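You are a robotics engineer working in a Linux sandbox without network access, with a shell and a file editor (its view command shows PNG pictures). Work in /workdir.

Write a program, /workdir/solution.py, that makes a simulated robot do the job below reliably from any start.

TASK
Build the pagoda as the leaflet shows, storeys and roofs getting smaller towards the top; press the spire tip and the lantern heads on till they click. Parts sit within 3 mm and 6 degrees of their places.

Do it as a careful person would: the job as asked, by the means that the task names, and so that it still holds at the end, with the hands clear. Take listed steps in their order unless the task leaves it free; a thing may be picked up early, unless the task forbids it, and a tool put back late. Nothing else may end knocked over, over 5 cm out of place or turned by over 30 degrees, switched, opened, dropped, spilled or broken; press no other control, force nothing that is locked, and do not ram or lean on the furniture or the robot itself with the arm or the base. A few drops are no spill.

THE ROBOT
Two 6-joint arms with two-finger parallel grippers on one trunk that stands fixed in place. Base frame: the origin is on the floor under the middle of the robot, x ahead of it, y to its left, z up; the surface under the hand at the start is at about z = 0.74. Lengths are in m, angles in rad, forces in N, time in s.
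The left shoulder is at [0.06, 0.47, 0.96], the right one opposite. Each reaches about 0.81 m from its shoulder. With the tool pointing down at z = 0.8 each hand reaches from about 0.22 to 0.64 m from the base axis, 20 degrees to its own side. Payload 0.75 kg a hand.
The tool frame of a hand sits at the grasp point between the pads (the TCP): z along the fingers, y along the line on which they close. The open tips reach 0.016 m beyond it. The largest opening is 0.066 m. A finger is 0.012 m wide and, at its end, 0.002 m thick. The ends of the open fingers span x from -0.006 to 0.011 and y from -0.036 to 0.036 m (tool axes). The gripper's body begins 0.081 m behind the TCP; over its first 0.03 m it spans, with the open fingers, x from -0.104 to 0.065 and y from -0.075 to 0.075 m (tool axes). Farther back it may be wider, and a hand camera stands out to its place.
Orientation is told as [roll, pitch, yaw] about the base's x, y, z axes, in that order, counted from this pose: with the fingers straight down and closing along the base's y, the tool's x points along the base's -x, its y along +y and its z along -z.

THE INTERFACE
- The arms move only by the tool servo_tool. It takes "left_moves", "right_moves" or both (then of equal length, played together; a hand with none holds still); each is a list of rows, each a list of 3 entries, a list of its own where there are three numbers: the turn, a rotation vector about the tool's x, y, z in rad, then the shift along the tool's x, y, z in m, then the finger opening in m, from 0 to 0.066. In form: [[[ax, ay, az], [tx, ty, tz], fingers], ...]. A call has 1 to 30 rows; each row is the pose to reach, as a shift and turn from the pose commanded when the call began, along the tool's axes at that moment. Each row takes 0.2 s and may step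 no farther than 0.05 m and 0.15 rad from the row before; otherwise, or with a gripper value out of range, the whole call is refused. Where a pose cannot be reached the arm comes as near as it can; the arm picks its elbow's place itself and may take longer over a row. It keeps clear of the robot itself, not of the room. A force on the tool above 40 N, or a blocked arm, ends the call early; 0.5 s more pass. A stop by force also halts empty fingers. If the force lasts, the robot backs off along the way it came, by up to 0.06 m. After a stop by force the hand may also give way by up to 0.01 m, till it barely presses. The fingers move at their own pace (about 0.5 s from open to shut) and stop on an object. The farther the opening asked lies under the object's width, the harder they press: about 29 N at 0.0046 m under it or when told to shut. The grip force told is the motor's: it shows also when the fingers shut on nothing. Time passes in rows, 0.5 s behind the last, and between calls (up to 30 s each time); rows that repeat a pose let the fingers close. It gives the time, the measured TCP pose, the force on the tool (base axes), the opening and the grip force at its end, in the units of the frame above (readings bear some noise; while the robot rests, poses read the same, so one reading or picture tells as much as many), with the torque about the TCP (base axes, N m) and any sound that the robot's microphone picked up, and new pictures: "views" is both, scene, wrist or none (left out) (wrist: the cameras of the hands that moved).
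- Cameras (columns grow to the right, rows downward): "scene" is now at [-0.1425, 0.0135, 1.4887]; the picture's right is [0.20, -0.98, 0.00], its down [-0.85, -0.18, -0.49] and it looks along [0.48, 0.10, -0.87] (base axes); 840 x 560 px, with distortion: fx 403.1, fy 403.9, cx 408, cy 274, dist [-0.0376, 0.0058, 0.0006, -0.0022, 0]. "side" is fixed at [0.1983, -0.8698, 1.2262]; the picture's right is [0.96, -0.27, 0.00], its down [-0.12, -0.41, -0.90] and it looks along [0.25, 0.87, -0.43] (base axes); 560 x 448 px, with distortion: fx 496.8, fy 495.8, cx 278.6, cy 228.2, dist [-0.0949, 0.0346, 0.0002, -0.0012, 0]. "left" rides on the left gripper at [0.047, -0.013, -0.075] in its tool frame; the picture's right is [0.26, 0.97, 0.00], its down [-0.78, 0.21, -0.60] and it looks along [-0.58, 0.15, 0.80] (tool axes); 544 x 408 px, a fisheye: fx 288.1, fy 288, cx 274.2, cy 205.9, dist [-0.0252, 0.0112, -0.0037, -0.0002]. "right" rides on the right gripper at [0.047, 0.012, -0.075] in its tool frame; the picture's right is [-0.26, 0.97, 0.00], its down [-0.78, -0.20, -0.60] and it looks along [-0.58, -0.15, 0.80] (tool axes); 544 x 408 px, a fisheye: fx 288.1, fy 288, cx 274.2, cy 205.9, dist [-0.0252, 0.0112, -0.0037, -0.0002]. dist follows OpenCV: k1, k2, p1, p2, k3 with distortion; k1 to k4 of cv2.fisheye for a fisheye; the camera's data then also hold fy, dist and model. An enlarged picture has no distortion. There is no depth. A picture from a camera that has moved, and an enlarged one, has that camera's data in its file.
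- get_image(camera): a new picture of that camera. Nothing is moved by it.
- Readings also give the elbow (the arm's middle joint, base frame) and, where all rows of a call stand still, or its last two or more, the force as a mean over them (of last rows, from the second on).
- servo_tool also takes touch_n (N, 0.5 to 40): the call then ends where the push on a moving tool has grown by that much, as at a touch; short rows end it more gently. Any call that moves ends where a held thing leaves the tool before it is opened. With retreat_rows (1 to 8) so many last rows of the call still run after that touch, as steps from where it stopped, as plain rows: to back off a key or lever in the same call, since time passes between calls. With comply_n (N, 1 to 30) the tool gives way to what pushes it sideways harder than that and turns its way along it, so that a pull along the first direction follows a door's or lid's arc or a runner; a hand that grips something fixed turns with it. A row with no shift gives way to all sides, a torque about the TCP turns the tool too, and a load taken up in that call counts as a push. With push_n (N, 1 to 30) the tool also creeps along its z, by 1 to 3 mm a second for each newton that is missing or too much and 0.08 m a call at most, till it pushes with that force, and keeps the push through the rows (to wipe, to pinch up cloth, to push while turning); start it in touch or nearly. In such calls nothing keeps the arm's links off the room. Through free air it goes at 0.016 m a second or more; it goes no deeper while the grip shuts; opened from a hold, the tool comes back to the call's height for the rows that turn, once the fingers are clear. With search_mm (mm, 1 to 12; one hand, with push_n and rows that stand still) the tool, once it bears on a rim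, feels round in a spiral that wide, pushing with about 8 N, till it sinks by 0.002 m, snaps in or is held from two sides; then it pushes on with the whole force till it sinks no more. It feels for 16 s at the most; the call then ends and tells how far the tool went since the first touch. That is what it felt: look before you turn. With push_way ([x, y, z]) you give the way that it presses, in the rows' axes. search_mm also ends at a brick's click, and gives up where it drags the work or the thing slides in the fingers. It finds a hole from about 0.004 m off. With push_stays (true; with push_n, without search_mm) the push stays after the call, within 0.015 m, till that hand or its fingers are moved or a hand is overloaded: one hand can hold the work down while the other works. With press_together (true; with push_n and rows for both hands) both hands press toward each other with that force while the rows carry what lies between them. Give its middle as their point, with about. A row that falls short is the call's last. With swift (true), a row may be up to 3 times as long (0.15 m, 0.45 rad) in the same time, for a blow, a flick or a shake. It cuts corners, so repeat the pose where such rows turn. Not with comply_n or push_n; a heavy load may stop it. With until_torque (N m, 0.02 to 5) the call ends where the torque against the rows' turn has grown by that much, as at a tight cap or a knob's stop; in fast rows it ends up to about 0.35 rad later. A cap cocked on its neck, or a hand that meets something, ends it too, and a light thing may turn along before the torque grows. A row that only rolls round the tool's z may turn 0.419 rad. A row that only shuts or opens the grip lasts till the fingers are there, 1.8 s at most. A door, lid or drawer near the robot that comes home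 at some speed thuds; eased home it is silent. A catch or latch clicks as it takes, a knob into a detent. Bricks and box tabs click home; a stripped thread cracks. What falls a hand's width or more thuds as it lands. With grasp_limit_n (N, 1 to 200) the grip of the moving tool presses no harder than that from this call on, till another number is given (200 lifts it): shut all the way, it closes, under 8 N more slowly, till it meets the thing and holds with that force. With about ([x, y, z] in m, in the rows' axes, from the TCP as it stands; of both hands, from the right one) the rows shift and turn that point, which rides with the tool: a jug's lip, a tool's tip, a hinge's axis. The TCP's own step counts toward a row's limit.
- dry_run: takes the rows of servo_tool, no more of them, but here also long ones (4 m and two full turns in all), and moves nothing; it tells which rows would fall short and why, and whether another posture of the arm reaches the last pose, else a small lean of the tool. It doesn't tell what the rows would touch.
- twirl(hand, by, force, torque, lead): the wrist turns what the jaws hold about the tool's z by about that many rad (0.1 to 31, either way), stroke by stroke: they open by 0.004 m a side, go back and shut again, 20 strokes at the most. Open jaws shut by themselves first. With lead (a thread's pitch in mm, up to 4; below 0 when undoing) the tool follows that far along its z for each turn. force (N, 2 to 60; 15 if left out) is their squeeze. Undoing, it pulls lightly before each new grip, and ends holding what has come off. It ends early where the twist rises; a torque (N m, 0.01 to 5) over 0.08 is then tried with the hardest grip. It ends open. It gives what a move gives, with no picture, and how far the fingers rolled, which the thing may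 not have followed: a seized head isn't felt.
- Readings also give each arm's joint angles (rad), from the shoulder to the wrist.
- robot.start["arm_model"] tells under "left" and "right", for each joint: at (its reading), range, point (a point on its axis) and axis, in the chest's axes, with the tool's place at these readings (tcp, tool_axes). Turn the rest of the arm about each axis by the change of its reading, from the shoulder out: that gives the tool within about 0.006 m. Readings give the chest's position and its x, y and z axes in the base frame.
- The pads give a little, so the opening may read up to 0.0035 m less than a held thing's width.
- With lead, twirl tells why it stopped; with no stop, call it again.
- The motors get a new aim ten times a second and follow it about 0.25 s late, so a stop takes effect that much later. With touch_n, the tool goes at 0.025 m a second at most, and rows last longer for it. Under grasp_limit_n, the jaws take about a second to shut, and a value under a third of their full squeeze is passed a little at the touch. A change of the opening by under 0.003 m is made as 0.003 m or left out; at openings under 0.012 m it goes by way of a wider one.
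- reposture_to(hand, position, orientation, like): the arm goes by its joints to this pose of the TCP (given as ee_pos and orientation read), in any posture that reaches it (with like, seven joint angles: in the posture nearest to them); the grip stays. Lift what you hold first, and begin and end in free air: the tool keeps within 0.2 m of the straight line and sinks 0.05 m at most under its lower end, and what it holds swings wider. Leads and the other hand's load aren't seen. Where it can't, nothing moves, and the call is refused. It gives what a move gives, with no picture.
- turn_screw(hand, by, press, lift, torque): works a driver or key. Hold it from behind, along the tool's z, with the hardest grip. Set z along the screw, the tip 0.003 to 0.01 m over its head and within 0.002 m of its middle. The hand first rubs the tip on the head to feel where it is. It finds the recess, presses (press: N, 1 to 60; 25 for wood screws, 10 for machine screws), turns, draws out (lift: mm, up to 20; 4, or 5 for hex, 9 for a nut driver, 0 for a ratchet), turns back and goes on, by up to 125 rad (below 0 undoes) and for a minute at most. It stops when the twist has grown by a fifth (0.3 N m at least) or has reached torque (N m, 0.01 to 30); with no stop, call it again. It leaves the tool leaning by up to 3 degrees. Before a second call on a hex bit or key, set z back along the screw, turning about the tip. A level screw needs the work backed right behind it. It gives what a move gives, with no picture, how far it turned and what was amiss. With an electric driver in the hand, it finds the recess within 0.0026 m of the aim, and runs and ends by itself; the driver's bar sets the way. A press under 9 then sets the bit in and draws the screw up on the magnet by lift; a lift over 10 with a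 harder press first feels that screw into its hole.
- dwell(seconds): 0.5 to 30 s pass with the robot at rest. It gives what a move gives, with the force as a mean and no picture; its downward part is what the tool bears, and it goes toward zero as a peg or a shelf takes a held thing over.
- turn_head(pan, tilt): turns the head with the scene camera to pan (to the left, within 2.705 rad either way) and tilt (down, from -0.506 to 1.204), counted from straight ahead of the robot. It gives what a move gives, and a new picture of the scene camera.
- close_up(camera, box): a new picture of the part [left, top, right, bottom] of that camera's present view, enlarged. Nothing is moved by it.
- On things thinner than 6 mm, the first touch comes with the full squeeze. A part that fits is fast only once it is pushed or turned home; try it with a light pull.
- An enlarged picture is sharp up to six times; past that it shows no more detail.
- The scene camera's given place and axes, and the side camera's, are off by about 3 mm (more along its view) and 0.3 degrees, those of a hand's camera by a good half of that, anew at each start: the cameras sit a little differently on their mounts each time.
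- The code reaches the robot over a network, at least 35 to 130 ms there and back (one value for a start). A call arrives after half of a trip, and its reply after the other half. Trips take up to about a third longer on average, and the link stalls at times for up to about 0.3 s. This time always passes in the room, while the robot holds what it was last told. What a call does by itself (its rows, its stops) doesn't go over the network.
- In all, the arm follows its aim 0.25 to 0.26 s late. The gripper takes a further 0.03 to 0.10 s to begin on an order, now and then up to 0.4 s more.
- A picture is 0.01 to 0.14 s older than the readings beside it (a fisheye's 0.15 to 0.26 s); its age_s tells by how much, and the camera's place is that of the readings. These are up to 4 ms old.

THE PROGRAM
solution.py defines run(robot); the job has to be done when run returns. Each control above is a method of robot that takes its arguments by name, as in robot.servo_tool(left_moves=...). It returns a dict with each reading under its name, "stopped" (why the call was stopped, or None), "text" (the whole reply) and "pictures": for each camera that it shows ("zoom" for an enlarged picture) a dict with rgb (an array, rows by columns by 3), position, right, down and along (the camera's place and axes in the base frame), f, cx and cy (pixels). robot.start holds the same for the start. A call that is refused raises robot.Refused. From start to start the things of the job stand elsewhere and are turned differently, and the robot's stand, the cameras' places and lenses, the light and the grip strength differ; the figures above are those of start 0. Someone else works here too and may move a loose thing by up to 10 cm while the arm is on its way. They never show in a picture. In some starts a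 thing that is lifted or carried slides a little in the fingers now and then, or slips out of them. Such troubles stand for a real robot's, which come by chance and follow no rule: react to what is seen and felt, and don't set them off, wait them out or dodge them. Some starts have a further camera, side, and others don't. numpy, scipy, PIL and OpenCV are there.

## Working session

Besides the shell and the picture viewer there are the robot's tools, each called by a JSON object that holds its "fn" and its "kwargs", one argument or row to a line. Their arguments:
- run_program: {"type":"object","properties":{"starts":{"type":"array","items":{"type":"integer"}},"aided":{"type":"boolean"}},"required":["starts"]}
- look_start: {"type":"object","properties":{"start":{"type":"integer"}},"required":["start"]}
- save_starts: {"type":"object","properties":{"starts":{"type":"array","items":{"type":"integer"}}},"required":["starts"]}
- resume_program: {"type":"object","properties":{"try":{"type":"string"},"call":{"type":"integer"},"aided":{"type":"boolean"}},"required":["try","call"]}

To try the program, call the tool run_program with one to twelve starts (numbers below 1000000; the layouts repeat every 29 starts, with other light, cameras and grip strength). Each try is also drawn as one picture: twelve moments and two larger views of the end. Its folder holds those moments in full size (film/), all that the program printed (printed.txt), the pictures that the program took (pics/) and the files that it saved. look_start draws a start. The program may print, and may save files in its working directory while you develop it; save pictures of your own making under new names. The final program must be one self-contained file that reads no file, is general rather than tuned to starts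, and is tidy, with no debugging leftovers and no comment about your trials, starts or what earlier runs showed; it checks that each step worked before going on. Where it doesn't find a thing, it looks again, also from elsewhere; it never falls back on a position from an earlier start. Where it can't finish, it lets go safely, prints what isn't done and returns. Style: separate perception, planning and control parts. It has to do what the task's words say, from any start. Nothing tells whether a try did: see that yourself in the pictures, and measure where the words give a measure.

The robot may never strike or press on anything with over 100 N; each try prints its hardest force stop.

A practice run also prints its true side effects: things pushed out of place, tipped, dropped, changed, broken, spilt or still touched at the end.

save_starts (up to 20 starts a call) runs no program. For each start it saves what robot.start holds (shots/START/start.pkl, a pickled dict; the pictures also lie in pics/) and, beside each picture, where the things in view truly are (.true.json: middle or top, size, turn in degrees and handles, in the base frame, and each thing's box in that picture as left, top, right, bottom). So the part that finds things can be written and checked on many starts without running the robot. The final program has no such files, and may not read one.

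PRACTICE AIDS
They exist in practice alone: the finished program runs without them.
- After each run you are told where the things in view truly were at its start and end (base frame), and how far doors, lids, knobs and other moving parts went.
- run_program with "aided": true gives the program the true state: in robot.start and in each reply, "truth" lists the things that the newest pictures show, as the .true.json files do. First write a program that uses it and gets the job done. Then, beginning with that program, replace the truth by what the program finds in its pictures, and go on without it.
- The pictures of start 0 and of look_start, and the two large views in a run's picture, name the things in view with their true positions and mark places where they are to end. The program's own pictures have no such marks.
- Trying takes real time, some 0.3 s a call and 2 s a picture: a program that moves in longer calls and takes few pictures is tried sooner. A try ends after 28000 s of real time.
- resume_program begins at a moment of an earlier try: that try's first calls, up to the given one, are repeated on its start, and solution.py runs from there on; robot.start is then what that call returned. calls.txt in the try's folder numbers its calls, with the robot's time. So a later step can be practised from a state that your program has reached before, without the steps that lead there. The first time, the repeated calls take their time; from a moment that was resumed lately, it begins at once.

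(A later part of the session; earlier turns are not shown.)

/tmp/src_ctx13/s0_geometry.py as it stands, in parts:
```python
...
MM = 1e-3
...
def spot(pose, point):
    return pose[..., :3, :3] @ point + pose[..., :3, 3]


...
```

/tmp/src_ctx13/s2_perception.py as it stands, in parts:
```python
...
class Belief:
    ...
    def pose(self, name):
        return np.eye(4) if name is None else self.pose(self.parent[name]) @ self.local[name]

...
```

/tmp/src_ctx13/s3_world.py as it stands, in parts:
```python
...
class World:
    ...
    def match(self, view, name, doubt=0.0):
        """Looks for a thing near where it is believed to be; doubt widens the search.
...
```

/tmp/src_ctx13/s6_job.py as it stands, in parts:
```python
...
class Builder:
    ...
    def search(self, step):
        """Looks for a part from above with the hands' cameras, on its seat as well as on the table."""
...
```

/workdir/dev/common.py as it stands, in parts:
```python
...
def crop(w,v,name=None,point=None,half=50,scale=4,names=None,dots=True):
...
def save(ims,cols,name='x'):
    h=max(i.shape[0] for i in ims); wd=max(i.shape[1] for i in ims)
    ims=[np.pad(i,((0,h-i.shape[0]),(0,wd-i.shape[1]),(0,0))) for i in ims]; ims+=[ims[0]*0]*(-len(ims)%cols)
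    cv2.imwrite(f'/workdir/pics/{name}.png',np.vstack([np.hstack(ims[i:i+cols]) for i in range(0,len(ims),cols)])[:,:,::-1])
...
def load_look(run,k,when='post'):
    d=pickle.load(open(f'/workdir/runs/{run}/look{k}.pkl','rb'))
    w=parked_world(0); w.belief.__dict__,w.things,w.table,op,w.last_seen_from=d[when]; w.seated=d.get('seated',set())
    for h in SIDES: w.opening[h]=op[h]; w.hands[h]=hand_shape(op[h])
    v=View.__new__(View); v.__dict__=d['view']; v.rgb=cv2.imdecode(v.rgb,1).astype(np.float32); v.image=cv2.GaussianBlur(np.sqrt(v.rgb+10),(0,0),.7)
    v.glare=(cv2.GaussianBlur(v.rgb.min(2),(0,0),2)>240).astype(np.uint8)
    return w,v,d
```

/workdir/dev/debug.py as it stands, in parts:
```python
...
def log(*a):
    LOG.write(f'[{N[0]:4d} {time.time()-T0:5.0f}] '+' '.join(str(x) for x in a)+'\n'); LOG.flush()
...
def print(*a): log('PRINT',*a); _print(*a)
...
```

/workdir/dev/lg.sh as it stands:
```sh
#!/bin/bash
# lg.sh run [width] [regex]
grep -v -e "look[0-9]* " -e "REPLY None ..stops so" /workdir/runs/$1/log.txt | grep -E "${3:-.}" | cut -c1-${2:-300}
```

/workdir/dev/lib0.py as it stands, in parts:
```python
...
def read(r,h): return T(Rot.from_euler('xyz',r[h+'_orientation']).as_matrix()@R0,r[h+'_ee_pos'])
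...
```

```bash
cd /workdir; dev/lg.sh 036_start101 330 | awk '/MOUNT head 2/{f=1} /PICK storey 1/{f=0} f' | grep -v -e RECOVER -e "SURVEY missing \[\]" | head -70; dev/lg.sh 036_start101 300 | awk '/PICK spire/{f=1} f' | head -16
```

```text
[ 232   585] MOUNT head 2 left [410. 118. 800.] lean0 o36 q[-0.79  0.7   1.41 -0.    1.04 -0.67]
[ 242   614]   approach up [-0.6 0.2 -4.0] [0.3 0.1 -0.2] n 4 tilt [-0.1 0.1 0.2]
[ 247   620]   lower [0.7 0.0 -14.3]3 [0.5 -0.1 -12.2]3 [-1.0 1.4 -11.9]4 [-0.2 0.8 -10.8]6 [-1.1 1.5 -11.0]8 tilt [0.4 0.3 -0.2]
[ 255   631]   press y0 x-1 [-0.77 0.68 1.41 -0.04 1.07 -0.64] [1.3 -0.7 5.9]7 [-0.6 0.8 5.3]7 [0.4 0.0 5.1]12 [-0.8 0.7 5.1]13 [-0.5 0.4 4.9]13 [-0.5 0.4 4.9]13 [-0.4 0.3 4.9]9 [0.1 -0.2 4.7]7
[ 256   634]   push_on True pin in part [0.4 0.1 3.0] tilt 0
[ 260   647] PRINT Trouble: the head 2 isn't on its seat.
[ 270   700]   ENTER head 2 scene [446 69 750] tilt 136 0.53
[ 270   701]   ENTER head 2 scene [440 71 752] tilt 164 0.61
[ 270   701]   RECONSIDERED head 2 scene [440 71 752] tilt 136 -> 164 0.61
[ 270   728] PICK head 2 right [439.  63. 762.] lean33 o42 q[0.87 1.02 1.02 0.46 0.62 2.03]
[ 282   772]   approach up [0.8 3.1 0.2] [0.1 2.9 -2.5] [0.1 -0.3 -1.2] n 4 tilt [-0.4 0.1 -0.3]
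[ 289   779] PRINT Trouble: the fingers didn't close on the head 2.
[ 300   831]   ENTER head 2 scene [448 73 750] tilt 136 0.53
[ 300   858] PICK head 2 left [449.  72. 763.] lean1 o42 q[-0.8   0.98  0.98 -0.    1.2  -0.02]
[ 303   890]   ENTER head 2 left [448 81 751] tilt 78 0.65
[ 303   890]   RECONSIDERED head 2 left [448 81 751] tilt 136 -> 78 0.65
[ 303   892] PICK head 2 left [448.  80. 761.] lean33 o42 q[-0.64  0.77  1.55 -0.82  0.57  1.48]
[ 310   914]   approach up [1.9 -7.0 -3.6] [-0.2 -2.0 -2.9] [-0.3 0.4 0.2] n 3 tilt [0.2 0.1 -0.1]
[ 317   926] PRINT Trouble: the fingers didn't close on the head 2.
[ 327   945] PICK head 2 left [449.  80. 762.] lean32 o42 q[-0.65  0.77  1.55 -0.8   0.57  1.45]
[ 337   975]   approach up [3.1 -7.6 -4.1] [0.9 -1.5 -2.4] [-1.3 0.3 -1.1] [1.1 -6.3 -1.7] [0.7 0.1 -0.1] n 5 tilt [-0.3 0.0 -0.1]
[ 342   983]   grasp w-1.9 [-3.5 1.0 -1.9 0.1 -0.3 0.3]
[ 343   989] MOUNT head 2 left [395. 112. 789.] lean45 o36 q[-1.11  0.77  1.54  0.91  1.09  0.99]
[ 355  1020]   approach up [0.3 -0.0 -2.3] [-0.3 -0.6 -0.0] [0.2 -0.1 0.7] n 5 tilt [-0.0 -0.1 -0.1]
[ 359  1027]   lower [0.8 -0.7 -12.8]2 [-0.5 2.2 -11.8]5 [-1.2 2.2 -11.4]7 [-1.1 1.8 -11.0]7 tilt [0.5 0.4 -0.2]
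[ 370  1044]   press y47 x-1 [-1.11 0.78 1.53 0.92 1.14 1.01] [-0.3 -0.3 5.7]8 [-0.3 -0.2 5.5]9 [-2.7 -0.4 2.2]11 [-2.4 -0.7 1.9]10 [-1.4 -1.3 1.9]10 [-1.1 -1.4 1.9]9 [-0.2 -1.1 2.0]10 [-0.4 -0.7 0.1]12 [-0.3 -0.8 -0.1]14 [-0.3 -0.3 0.1]8 [-0.4 0.9 0.1]5
[ 371  1047]   push_on True pin in part [0.4 -2.7 3.2] tilt 16
[ 376  1059]   seat head 2 [1.9 -5.4 9.7] tilt 38.0 truth err None
[ 376  1059] PRESS head 2
[ 386  1075]   approach up [-0.1 -1.3 -2.0] [-0.8 0.6 -1.1] [-0.1 0.4 -0.7] n 6 tilt [0.1 -0.1 0.1]
[ 426  1134]   press y5 x3 [-0.81 0.71 1.32 0.06 1.21 0.29] [-14.1 -6.5 8.7]0w6 [-12.8 -6.7 8.9]0w6 [-11.3 -5.8 8.7]2w6 [-10.9 -4.7 8.8]1w6 [-9.4 -4.3 8.8]2w6 [-8.4 -4.8 9.0]2w6 [-7.4 -4.0 9.3]2w6 [-6.8 -3.9 9.4]2w6 [-4.1 -3.1 10.1]4w6 [-2.7 -2.3 10.3]4w6 [0.4 -1.0 10.8]3w6 [-0.2 -0.2 11.1]2w6 [0.3 -0.7 11.1]5w6 [0.4 0.5 10.0]6w
[ 431  1146]   seat head 2 [-2.2 6.1 7.5] tilt 21.5 truth err None
[ 431  1146] PRINT Trouble: the head 2 didn't click.
[ 441  1162] PRESS head 2
[ 449  1179]   approach up [0.9 -0.0 -2.6] [0.3 -0.5 0.5] n 3 tilt [0.0 -0.1 0.5]
[ 478  1221]   press y-1 x0 [-0.78 0.66 1.42 -0.04 1.09 1.59] [-1.0 -0.1 8.7]0w7 [-0.9 0.1 8.7]1w7 [-0.4 -0.5 7.9]6w7 [-0.3 0.7 7.9]6w7 [-0.5 1.2 7.5]10w7 [-0.6 1.3 7.4]11w7 [0.1 0.4 7.3]12w7 [0.5 0.1 7.3]13w7 [0.6 -0.1 6.8]14w7 [0.0 0.6 6.5]17w7 [0.4 0.2 6.2]19w7 [1.0 0.2 5.7]23w7 [-0.1 1.2 5.6]24w7 [-0.1 1.2 5.5]24w7 [0.0 1.1 
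[ 482  1230] PRINT Trouble: the head 2 isn't on its seat.
[ 492  1303]   ENTER head 2 scene [409 111 772] tilt 55 0.75
[ 492  1304]   ENTER post 2 scene [407 572 759] tilt 128 0.66
[ 492  1324] PICK roof 4 left [355. 545. 786.] lean2 o35 q[ 0.22  0.26  2.28  0.07  0.59 -1.33]
[ 499  1352]   approach up [-1.2 -0.5 -4.3] [0.5 -0.2 0.1] n 3 tilt [-0.1 0.1 0.1]
[ 502  1355]   grasp w-0.9 [0.4 -0.4 0.0 0.1 0.1 -0.2]
[ 503  1359] PUT_DOWN roof 4 left [323. 104. 779.] lean0 o48 q[-0.95  0.61  1.66  0.    0.88  0.1 ]
[ 509  1376]   lower [1.3 -1.2 -7.2]6 [1.1 -1.2 -7.1]10 tilt [-0.2 -0.3 0.0]
[ 513  1424] PICK head 2 left [408. 110. 782.] lean5 o36 q[-0.77  0.75  1.38 -0.09  1.03  1.81]
[ 515  1453] PRINT Trouble: the head 2 isn't as it was.
[ 525  1524]   ENTER post 2 scene [456 164 776] tilt 90 0.39
[ 525  1525]   ENTER head 2 scene [409 111 772] tilt 55 0.74
[ 525  1569] PICK head 2 left [408. 110. 782.] lean5 o36 q[-0.77  0.75  1.38 -0.09  1.03  1.82]
[ 528  1601] PRINT Trouble: the head 2 isn't as it was.
[ 538  1650] SURVEY missing ['head 2'] 31s
[ 538  1670] PICK post 2 left [456. 164. 789.] lean0 o36 q[-0.66  0.73  1.39  0.    1.03  0.77]
[ 541  1702] PRINT Trouble: the post 2 isn't as it was.
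[ 551  1770]   ENTER post 2 scene [492 32 775] tilt 120 0.62
[ 551  1801] SURVEY missing ['head 2'] 77s
[ 551  1821] PICK post 2 left [492.  34. 786.] lean13 o36 q[-0.74  1.06  0.76 -0.18  1.17  2.33]
[ 567  1870]   approach up [2.5 -6.3 -1.8] [-1.3 -1.3 -0.2] [3.3 -5.5 1.0] [0.8 -1.0 0.1] [3.7 -4.3 -0.4] [0.3 -0.2 0.2] n 6 tilt [0.0 -0.1 -0.0]
[ 572  1875] PRINT Trouble: the fingers didn't close on the post 2.
[ 583  1957]   ENTER post 2 scene [418 112 771] tilt 140 0.59
[ 583  1991] SURVEY missing ['head 2'] 83s
[ 583  2014] PICK post 2 left [429. 119. 777.] lean35 o36 q[-0.56  0.99  1.04 -0.53  1.45 -0.92]
[ 586  2043] PRINT Trouble: the post 2 isn't as it was.
[ 596  2109]   ENTER post 2 scene [456 164 776] tilt 90 0.40
[ 596  2145] SURVEY missing ['head 2'] 80s
[ 596  2165] PICK post 2 left [457. 164. 789.] lean0 o36 q[-0.66  0.73  1.39  0.    1.03  0.76]
[ 599  2195] PRINT Trouble: the post 2 isn't as it was.
[ 609  2257]   ENTER head 2 scene [732 788 750] tilt 136 0.51
[ 609  2271] SURVEY missing ['post 2'] 61s
[ 609  2271] SEARCH post 2
[ 614  2350]   ENTER post 2 left [417 97 758] tilt 167 0.72
[1081  3501] PICK spire right [ 485. -186.  789.] lean45 o19 q[0.32 0.9  1.27 0.8  1.28 1.01]
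[1089  3512]   approach up [-0.3 2.2 -0.8] [0.2 0.2 0.4] n 3 tilt [0.2 -0.1 -0.2]
[1092  3515]   grasp w-1.3 [-0.1 -0.4 1.4 0.1 -0.2 -0.2]
[1093  3523] PRINT Trouble: no grip brings the spire to its seat.
[1093  3523] RECOVER
[1101  3549]   ENTER post 2 scene [510 -200 752] tilt 90 0.48
[1101  3550] SURVEY missing [] 16s
[1101  3556] PRINT Trouble: no grip brings the spire to its seat.
[1101  3556] RECOVER
[1109  3584] SURVEY missing [] 2s
[1109  3590] PRINT Trouble: no grip brings the spire to its seat.
[1109  3590] RECOVER
[1117  3604] SURVEY missing [] 2s
[1117  3611] PRINT Trouble: no grip brings the spire to its seat.
[1117  3611] RECOVER
[1125  3625] SURVEY missing [] 2s
```

```bash
cd /workdir; cat dev/lk.py; grep -E "^\[ *(24[0-9]|25[0-9]|260|270|37[0-9]|42[6-9]|43[01]|48[0-9]|49[0-2]|515) " runs/036_start101/log.txt | grep -o -E "^.{12} *look[0-9]+ [a-z]+ f[0-9]+"; grep -E "^\[ *(426|478) " runs/036_start101/log.txt | grep press
```

```text
# lk.py run cols look[:name[:half[:dots]]] ...
exec(open('/workdir/dev/common.py').read())
ims=[]
for a in sys.argv[3:]:
    p=a.split(':'); w,v,d=load_look(sys.argv[1],int(p[0]))
    if len(p)>1 and p[1]:
        half=int(p[2]) if len(p)>2 else 68; im=crop(w,v,p[1].replace('_',' '),half=half,scale=max(1,round(272/half)),names=sorted(w.things),dots=len(p)<4)
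    else: im=overlay(w,v,label=False,names=['base'] if len(p)>3 else None) if len(p)<4 else v.rgb.astype(np.uint8)
    cv2.putText(im,p[0],(5,20),0,.7,(255,255,0),2); ims.append(im)
save(ims,int(sys.argv[2]))
[ 256   633]   look46 left f1469
[ 260   646]   look47 left f288
[ 270   663]   look48 scene f1569
[ 371  1045]   look64 left f1469
[ 375  1056]   look65 left f288
[ 376  1058]   look66 left f1415
[ 378  1065]   look67 left f288
[ 379  1067]   look68 left f1422
[ 430  1143]   look69 left f288
[ 431  1145]   look70 left f1418
[ 482  1229]   look74 left f288
[ 492  1245]   look75 scene f1569
[ 492  1246]   look76 scene f1569
[ 515  1451]   look81 left f288
[ 426  1134]   press y5 x3 [-0.81 0.71 1.32 0.06 1.21 0.29] [-14.1 -6.5 8.7]0w6 [-12.8 -6.7 8.9]0w6 [-11.3 -5.8 8.7]2w6 [-10.9 -4.7 8.8]1w6 [-9.4 -4.3 8.8]2w6 [-8.4 -4.8 9.0]2w6 [-7.4 -4.0 9.3]2w6 [-6.8 -3.9 9.4]2w6 [-4.1 -3.1 10.1]4w6 [-2.7 -2.3 10.3]4w6 [0.4 -1.0 10.8]3w6 [-0.2 -0.2 11.1]2w6 [0.3 -0.7 11.1]5w6 [0.4 0.5 10.0]6w6 [-0.1 3.5 9.1]9w6 [0.9 3.2 9.0]10w6 [0.7 1.7 8.7]10w6 [0.6 1.6 8.7]10w6 [1.8 -1.9 8.1]9w6 [0.7 -0.6 8.4]8w6 [0.0 0.0 8.4]9w6 [-0.8 -0.7 8.1]12w6 [-0.6 -0.9 7.8]16w6 [-0.6 0.4 7.5]19w6 [-0.1 -0.4 7.0]22w6 [-0.9 0.7 6.8]23w6 [0.1 -0.3 6.4]26w6 [0.0 0.0 6.2]27w6 [0.4 -0.3 6.0]32w6 [0.5 -0.7 5.9]34w6 [-1.0 0.9 6.1]32w6 [-1.4 1.1 6.0]33w6 [0.2 0.0 5.7]35w6 [0.0 0.6 5.9]31w6 [1.1 -0.0 6.3]23w6 [0.7 0.4 6.7]17w6 [0.1 0.4 6.4]12w6 [-0.9 0.7 7.0]5w6
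[ 478  1221]   press y-1 x0 [-0.78 0.66 1.42 -0.04 1.09 1.59] [-1.0 -0.1 8.7]0w7 [-0.9 0.1 8.7]1w7 [-0.4 -0.5 7.9]6w7 [-0.3 0.7 7.9]6w7 [-0.5 1.2 7.5]10w7 [-0.6 1.3 7.4]11w7 [0.1 0.4 7.3]12w7 [0.5 0.1 7.3]13w7 [0.6 -0.1 6.8]14w7 [0.0 0.6 6.5]17w7 [0.4 0.2 6.2]19w7 [1.0 0.2 5.7]23w7 [-0.1 1.2 5.6]24w7 [-0.1 1.2 5.5]24w7 [0.0 1.1 5.5]26w7 [-0.2 1.0 5.4]27w7 [-0.2 0.8 5.3]29w7 [0.3 0.1 5.1]33w7 [0.6 -0.5 5.1]34w7 [0.6 -0.5 5.0]34w7 [0.6 -0.7 5.2]34w7 [0.1 -0.4 5.2]30w7 [-0.7 -0.2 5.3]24w7 [-0.8 -0.4 5.6]18w7 [-0.9 -0.4 5.8]13w7 [0.6 -1.3 6.1]9w7 [-0.9 -0.0 6.2]6w7
```

```bash
cd /workdir; python - <<'EOF'
exec(open('/workdir/dev/common.py').read())
ims=[]
for k in (45,46,47,64,66,70,73,74,81):
    w,v,d=load_look('036_start101',k)
    if v.focal[0]>500: im=cv2.resize(v.rgb.astype(np.uint8),(420,420))
    else:
        b=w.pose('base'); im=crop(w,v,point=spot(b,np.array([62,-68,35])*MM),half=70,scale=3,dots=False)
    cv2.putText(im,str(k),(5,20),0,.7,(255,255,0),2); ims.append(im)
save(ims,3)
EOF
```

```text
(no output)
```

View /workdir/pics/x.png

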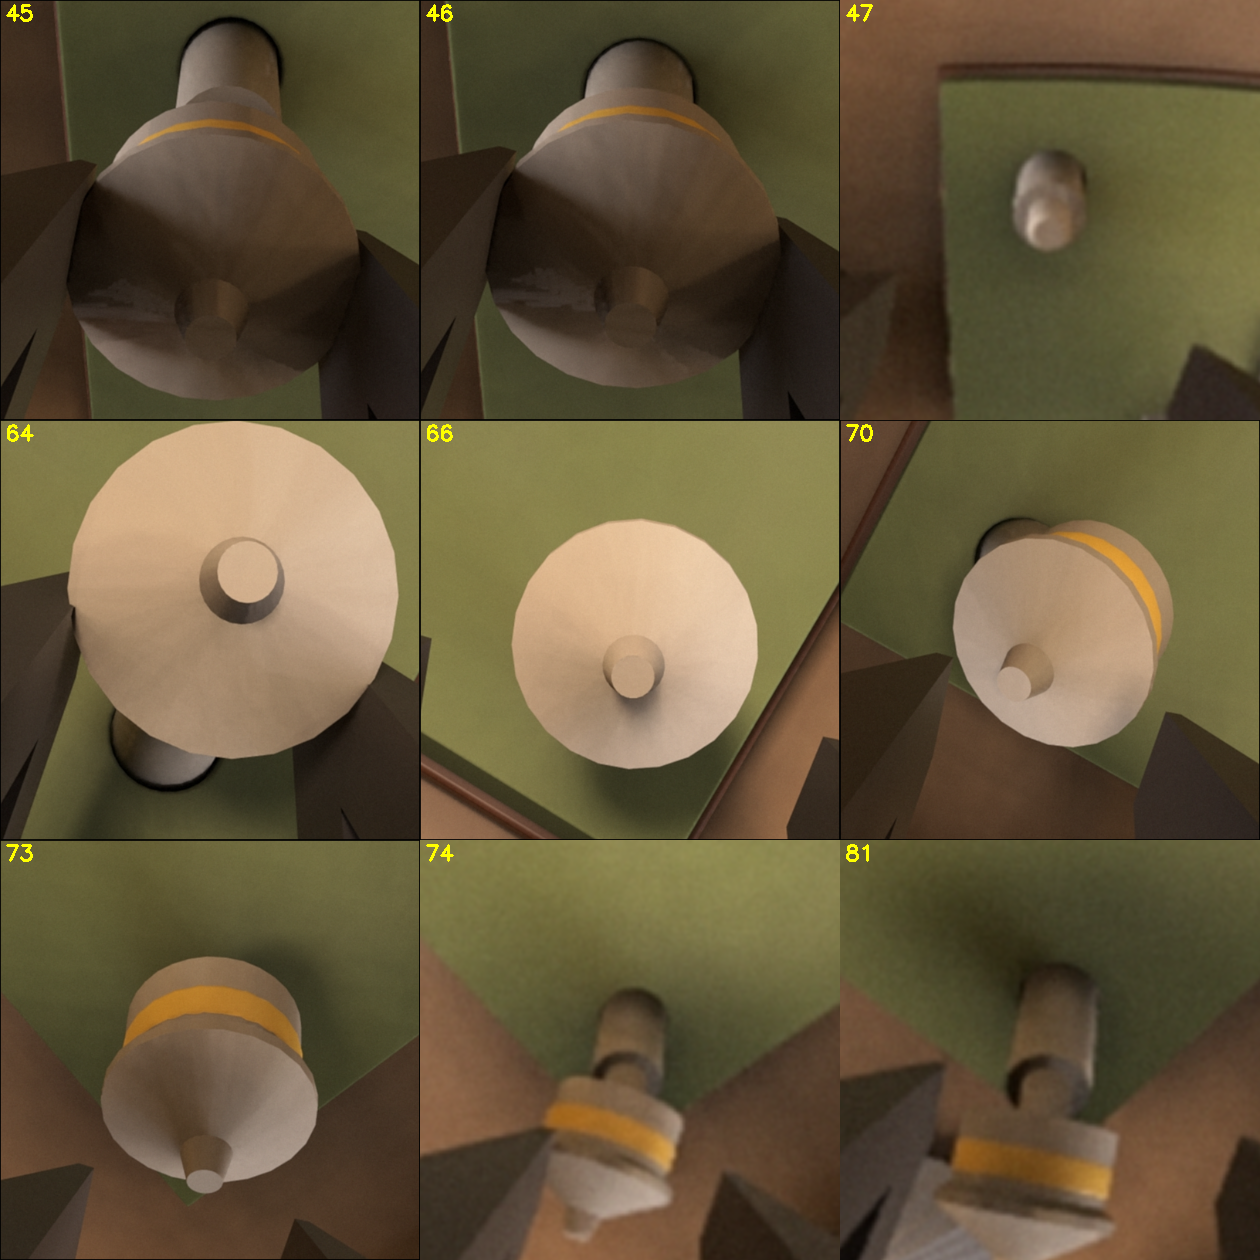

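```bash
cd /workdir; grep -n "PIN_INSIDE =" src/*.py; cat > dev/hs.py <<'EOF'
# hs.py kind runs... : push_on / press statistics
import sys,re,glob
kind=sys.argv[1]
for pat in sys.argv[2:]:
  for d in sorted(glob.glob(f'/workdir/runs/{pat}')):
    cur=None; out=''
    for l in open(d+'/log.txt'):
        t=l[13:].strip()
        m=re.match(r'(MOUNT|PRESS|PICK|PUT_DOWN) (\w+ ?\d?)',t)
        if m:
            if m[1]!='PRESS' and out: print(out); out=''
            cur=m[1] if m[2].startswith(kind) and m[1] in('MOUNT','PRESS') else None
            if cur=='MOUNT': out=d.split('start')[1]+' '+re.search(r'(left|right)',t)[1][0]+re.search(r'lean(\d+)',t)[1]
            if cur=='PRESS': out+=' |P'
        elif cur and t.startswith('press'):
            tr=re.findall(r'\[(\S+) (\S+) (\S+)\](-?\d+)(\*?)',t); k=max(range(len(tr)),key=lambda i:(int(tr[i][3]),i))
            c=next((i for i,x in enumerate(tr) if x[4]),None)
            if cur=='MOUNT':
                seq=[]; 
                for x in tr[:(c if c is not None else k)+1]:
                    s=f'{float(x[2])+1:.1f}/{x[3]}{x[4]}'
                    if not seq or s!=seq[-1]: seq.append(s)
                out+=' '+' '.join(seq[:1]+seq[1:][-5:])
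            else: out+=f' F{max(int(x[3]) for x in tr[:(c+1) if c is not None else None])}'+('*' if c is not None else '')
        elif cur and t.startswith('push_on'): m=re.search(r'push_on (\w).* (\S+)\] tilt (\d+)',t); out+=f' ={m[1]}{m[2]},t{m[3]}'
        elif cur and t.startswith('seat'): m=re.search(r' (\S+)\] tilt (\S+)',t); out+=f' s{m[1]},t{float(m[2]):.0f}'
        elif cur and 'Trouble' in t: out+=' !'+t.split()[-1]
    if out: print(out)
EOF
python dev/hs.py head '035_*' '036_*'; echo; python dev/hs.py tip '035_*' '036_*'
```

```text
src/s3_world.py:11:PIN_INSIDE = 3.5 * MM  # how far a pin reaches into a part that holds on it but hasn't clicked
60 l0 6.1/11 5.2/12 4.8/14 =T4.3,t0 s5.2,t1 |P F14* s0.7,t0
60 r15 4.2/11 3.5/14 0.2/12* =T8.8,t0 s1.3,t0
63 l0 6.7/9 5.3/12 3.6/13 2.8/13 2.6/12 1.5/16 =T5.5,t9 s4.8,t5 |P F18* s0.7,t0
63 r15 6.7/10 6.2/13 5.4/12 5.1/15 =T3.9,t0 s5.2,t2 |P F22* s0.8,t0
72 l15 5.5/11 5.3/12 4.6/14 4.6/12 4.2/15 4.1/15 =T4.5,t1 s5.1,t1 |P F25* s1.2,t5 !leans. |P F0* s0.9,t0
72 l0 6.1/10 6.0/9 5.2/13 5.1/12 4.4/14 =T4.4,t3 s4.7,t2 |P F13* s0.6,t0
74 l0 3.8/10 3.4/12 0.2/12* =T9.5,t0 s0.6,t0
74 r30 5.8/11 5.7/13 4.9/13 4.8/12 4.3/17 =T4.2,t0 s5.2,t0 |P F18* s0.6,t2
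78 l15 4.8/7 4.8/5 4.6/6 4.5/8 2.6/9 0.8/11* =T8.6,t0 s1.2,t0
78 l0 4.1/12 3.4/14 =T5.9,t0 s4.1,t0 |P F12* s0.8,t1
80 l0 4.9/9 4.2/12 2.2/9* =T11.2,t0 s0.8,t0
80 r30 3.6/11 3.3/10 -0.1/11* =T11.4,t1 s0.7,t0
86 l15 6.3/10 5.9/12 4.8/15 =T4.2,t3 s5.3,t3 |P F18* s0.5,t1
86 l0 !was.
86 l0 5.7/12 4.9/13 4.9/12 4.1/15 4.0/16 =T4.7,t0 s5.3,t1 |P F18* s1.8,t8 !leans. |P F0* s0.8,t9 !leans. |P F1* s0.9,t1
100 l0 4.7/9 3.7/12 -0.4/13* =T9.2,t1 s0.9,t0
100 r0 6.3/9 6.0/12 5.3/14 5.0/15 =T4.2,t0 s5.4,t2 |P F18* s0.7,t0
101 l15 5.1/11 4.6/12 2.4/11 0.1/12* =T8.7,t1 s1.0,t1
101 l0 6.9/7 6.3/7 6.1/12 6.1/13 5.9/13 =T3.0,t0 !seat.
101 l45 6.7/8 2.9/10 2.9/9 3.0/10 1.1/12 0.9/14 =T3.2,t16 s9.7,t38 |P F35 s7.5,t22 !click. |P F34 !seat.
106 l15 6.6/12 5.3/14 =T3.5,t0 s5.7,t2 |P F18* s0.4,t0
106 r15 4.9/10 0.2/12* =T9.5,t0 s1.2,t0
108 l30 3.7/9 1.9/10 1.4/11* =T8.8,t1 s0.9,t0
108 l0 5.5/8 5.0/10 3.7/13 3.6/14 =T5.7,t0 s4.1,t1 |P F12* s0.4,t1
110 l0 6.5/8 6.2/11 5.3/14 5.2/12 3.7/14 1.3/14 =T5.2,t10 s4.6,t8 |P F14* s1.0,t2
110 r0 6.7/10 5.5/13 =T5.9,t10 s4.0,t9 |P F13* s0.9,t1
111 l15 7.0/8 6.6/8 6.5/7 5.9/11 5.1/12 4.7/15 =T4.2,t1 s5.3,t1 |P F13* s0.9,t1
111 r30 0.2/16* =T8.8,t1 s0.9,t0
113 l15 6.6/10 6.5/12 5.2/13 5.2/14 =T3.9,t1 s5.7,t0 |P F18* s0.8,t1
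113 l0 2.2/10 -0.1/12* =T9.3,t0 s0.8,t0

60 l45 -0.6/11* =T11.1,t0 s-0.0,t1
63 r75 5.8/11 5.5/12 2.0/14 0.6/14 =T6.8,t2 s3.9,t2 |P F19* s-0.6,t2
74 r75 4.0/8 3.1/11 -1.1/14* =T10.6,t0 s0.1,t1
78 l45 5.1/8 4.9/12 4.5/7 3.6/10 3.0/11 -3.6/12 =T5.2,t28 s8.1,t30 |P F30* s-0.3,t1
80 l45 5.3/8 4.7/11 4.7/12 4.8/10 3.8/12 0.5/14 =T7.0,t3 s4.3,t3 |P F30* s-0.8,t2
86 r60 4.0/7 3.4/10 3.0/13 3.0/12 2.9/15 2.2/16 =T7.0,t2 s3.3,t2 |P F13* s-0.4,t1
100 r75 0.0/10* =T10.2,t0 s0.1,t0
106 r60 -1.5/14* =T12.8,t1 s-0.8,t1
108 r75 5.7/6 4.0/8 3.3/10 3.1/11 0.1/10* =T10.6,t1 s0.2,t1
110 r45 3.8/10 3.8/11 3.2/11 2.4/13 1.9/14 =T7.1,t1 s3.2,t2 |P F18* s0.1,t2
111 l45 3.9/6 3.4/7 2.9/10 1.4/11 1.0/14 =T8.6,t1 s2.6,t1 |P F11* s-1.2,t2
113 l15 3.3/11 2.2/12 0.7/15 =T8.5,t1 s3.0,t1 |P F18* s-0.8,t1
```

```bash
cd /workdir; cat src/s0_geometry.py | sed -n 1,119p; sed -n 1,20p src/s3_world.py
```

```text
"""Builds the model pagoda with two arms, guided by the head camera and the hand cameras.

The file has six parts: geometry, models of the kit and the robot, perception, planning, control, the job.
Lengths are in metres, except in the models, which are drawn in millimetres.
"""
import contextlib
import itertools
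from collections import Counter
from dataclasses import dataclass, field

import cv2
import numpy as np
from scipy.spatial import ConvexHull
from scipy.spatial.transform import Rotation

# ======================================================================================================
# Geometry
# ======================================================================================================

MM = 1e-3
DEG = np.pi / 180
UP = np.array([0.0, 0.0, 1.0])
SIDES = ("left", "right")
SHOULDER = {"left": np.array([0.06, 0.47, 0.96]), "right": np.array([0.06, -0.47, 0.96])}
UPPER_ARM, FOREARM, HAND, CRANK = 0.30594, 0.3, 0.1997, 0.1974
JOINT_LOW = np.array([-3.05, -1.815, 0.035, -3.05, -1.83, -3.05])
JOINT_HIGH = np.array([3.05, 1.222, 3.107, 3.05, 2.2, 3.05])
TOOL_DOWN = np.diag([-1.0, 1.0, -1.0, 1.0])
norm = np.linalg.norm


def shift(x=0.0, y=0.0, z=0.0):
    pose = np.eye(4)
    pose[:3, 3] = x, y, z
    return pose


def spin(axis, angle):
    """Rotation about axis 0, 1 or 2; an array of angles gives an array of poses."""
    pose = np.zeros(np.shape(angle) + (4, 4)) + np.eye(4)
    i, j = (axis + 1) % 3, (axis + 2) % 3
    pose[..., i, i] = pose[..., j, j] = np.cos(angle)
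    pose[..., j, i], pose[..., i, j] = np.sin(angle), -np.sin(angle)
    return pose


def invert(pose):
    return np.linalg.inv(pose)


def apply(pose, points):
    return points @ np.swapaxes(pose[..., :3, :3], -1, -2) + pose[..., None, :3, 3]


def spot(pose, point):
    return pose[..., :3, :3] @ point + pose[..., :3, 3]


def twist(step):
    """The pose for a shift and a rotation vector."""
    pose = shift(*step[:3])
    pose[:3, :3] = cv2.Rodrigues(np.array(step[3:], float))[0]
    return pose


def untwist(pose):
    return np.r_[pose[:3, 3], Rotation.from_matrix(pose[:3, :3]).as_rotvec()]


def adjoint(pose):
    """Carries small steps from the axes of a pose to the axes it is given in."""
    carry = np.zeros((6, 6))
    carry[:3, :3] = carry[3:, 3:] = pose[:3, :3]
    carry[:3, 3:] = np.cross(pose[:3, 3], pose[:3, :3], axisb=0, axisc=0)
    return carry


def spread(x, y, z, roll, pitch, yaw):
    """Covariance of a pose from standard deviations in millimetres and degrees."""
    return np.diag(np.r_[np.array([x, y, z]) * MM, np.array([roll, pitch, yaw]) * DEG] ** 2)


def links(side, q):
    """The frames behind the six joints, and the tool's."""
    waist = shift(*SHOULDER[side]) @ spin(2, q[..., 0])
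    upper = waist @ spin(1, q[..., 1] + CRANK)
    elbow = upper @ shift(z=UPPER_ARM) @ spin(1, q[..., 2] - CRANK)
    roll = elbow @ spin(2, q[..., 3])
    pitch = roll @ shift(z=FOREARM) @ spin(1, q[..., 4])
    wrist = pitch @ spin(2, q[..., 5])
    return waist, upper, elbow, roll, pitch, wrist, wrist @ shift(z=HAND)


def forward(side, q):
    return links(side, q)[-1]


def inverse(side, tool):
    """Joint angles for tool poses, with elbow up and wrist bent forwards; the arm stretches if it must."""
    wrist = tool[..., :3, 3] - HAND * tool[..., :3, 2] - SHOULDER[side]
    cosine = ((wrist ** 2).sum(-1) - UPPER_ARM ** 2 - FOREARM ** 2) / (2 * UPPER_ARM * FOREARM)
    bend = np.arccos(np.clip(cosine, -1, 1))
    waist = np.arctan2(wrist[..., 1], wrist[..., 0])
    lean = (np.arctan2(norm(wrist[..., :2], axis=-1), wrist[..., 2])
            - np.arctan2(FOREARM * np.sin(bend), UPPER_ARM + FOREARM * np.cos(bend)))
    rest = spin(1, -lean - bend) @ spin(2, -waist) @ tool
    return np.stack([waist, lean - CRANK, bend + CRANK, np.arctan2(rest[..., 1, 2], rest[..., 0, 2]),
                     np.arccos(np.clip(rest[..., 2, 2], -1, 1)),
                     np.arctan2(rest[..., 2, 1], -rest[..., 2, 0])], -1)


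def arm_jacobian(side, q, point=None):
    """Motion of a point on the tool (the TCP if none is given) per joint, in the base's axes."""
    *frames, tool = links(side, q)
    axes = np.array([frame[:3, k] for frame, k in zip(frames, (2, 1, 1, 2, 1, 2))])
    levers = (tool[:3, 3] if point is None else point) - np.array([frame[:3, 3] for frame in frames])
    return np.hstack([np.cross(axes, levers), axes]).T


FIXTURES = ("leaflet", "roof tray", "parts tray")
# Things are searched for in this order, each group among what the groups before it leave unexplained.
SEARCH_ORDER = (("base",), ("leaflet",), ("roof tray", "parts tray"), tuple(f"roof {n}" for n in range(1, 6)),
                tuple(f"storey {n}" for n in range(1, 6)), ("spire", "ring 1", "ring 2", "ring 3", "tip"),
                ("stairs", "head 1", "head 2", "post 1", "post 2"))
WORK_AREA = np.array([[0.15, -0.8], [1.0, 1.1]])
SHARP = 1.5 / MM  # pixels per metre from which small parts show well
JOINT_ERROR = np.diag((np.array([0.7, 0.7, 0.9, 1.5, 2.0, 4.5]) * DEG) ** 2)
TOOL_ERROR = spread(1.2, 1.2, 1.2, 0.3, 0.3, 0.3)
PINCH, FINGERTIPS = np.array([[3.6, 0, 11], [3.6, 0, 15.5]]) * MM
PIN_INSIDE = 3.5 * MM  # how far a pin reaches into a part that holds on it but hasn't clicked
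FOREARM_SHAPE = Shape().solid(rectangle(90, 90, -30), rectangle(90, 90, 330))


def kind_of(name):
    return KINDS.get(name) or KINDS[name.rsplit(" ", 1)[0]]


class World:
    """What is known of the arms, the cameras and the things on the table, and how pictures change it."""
```

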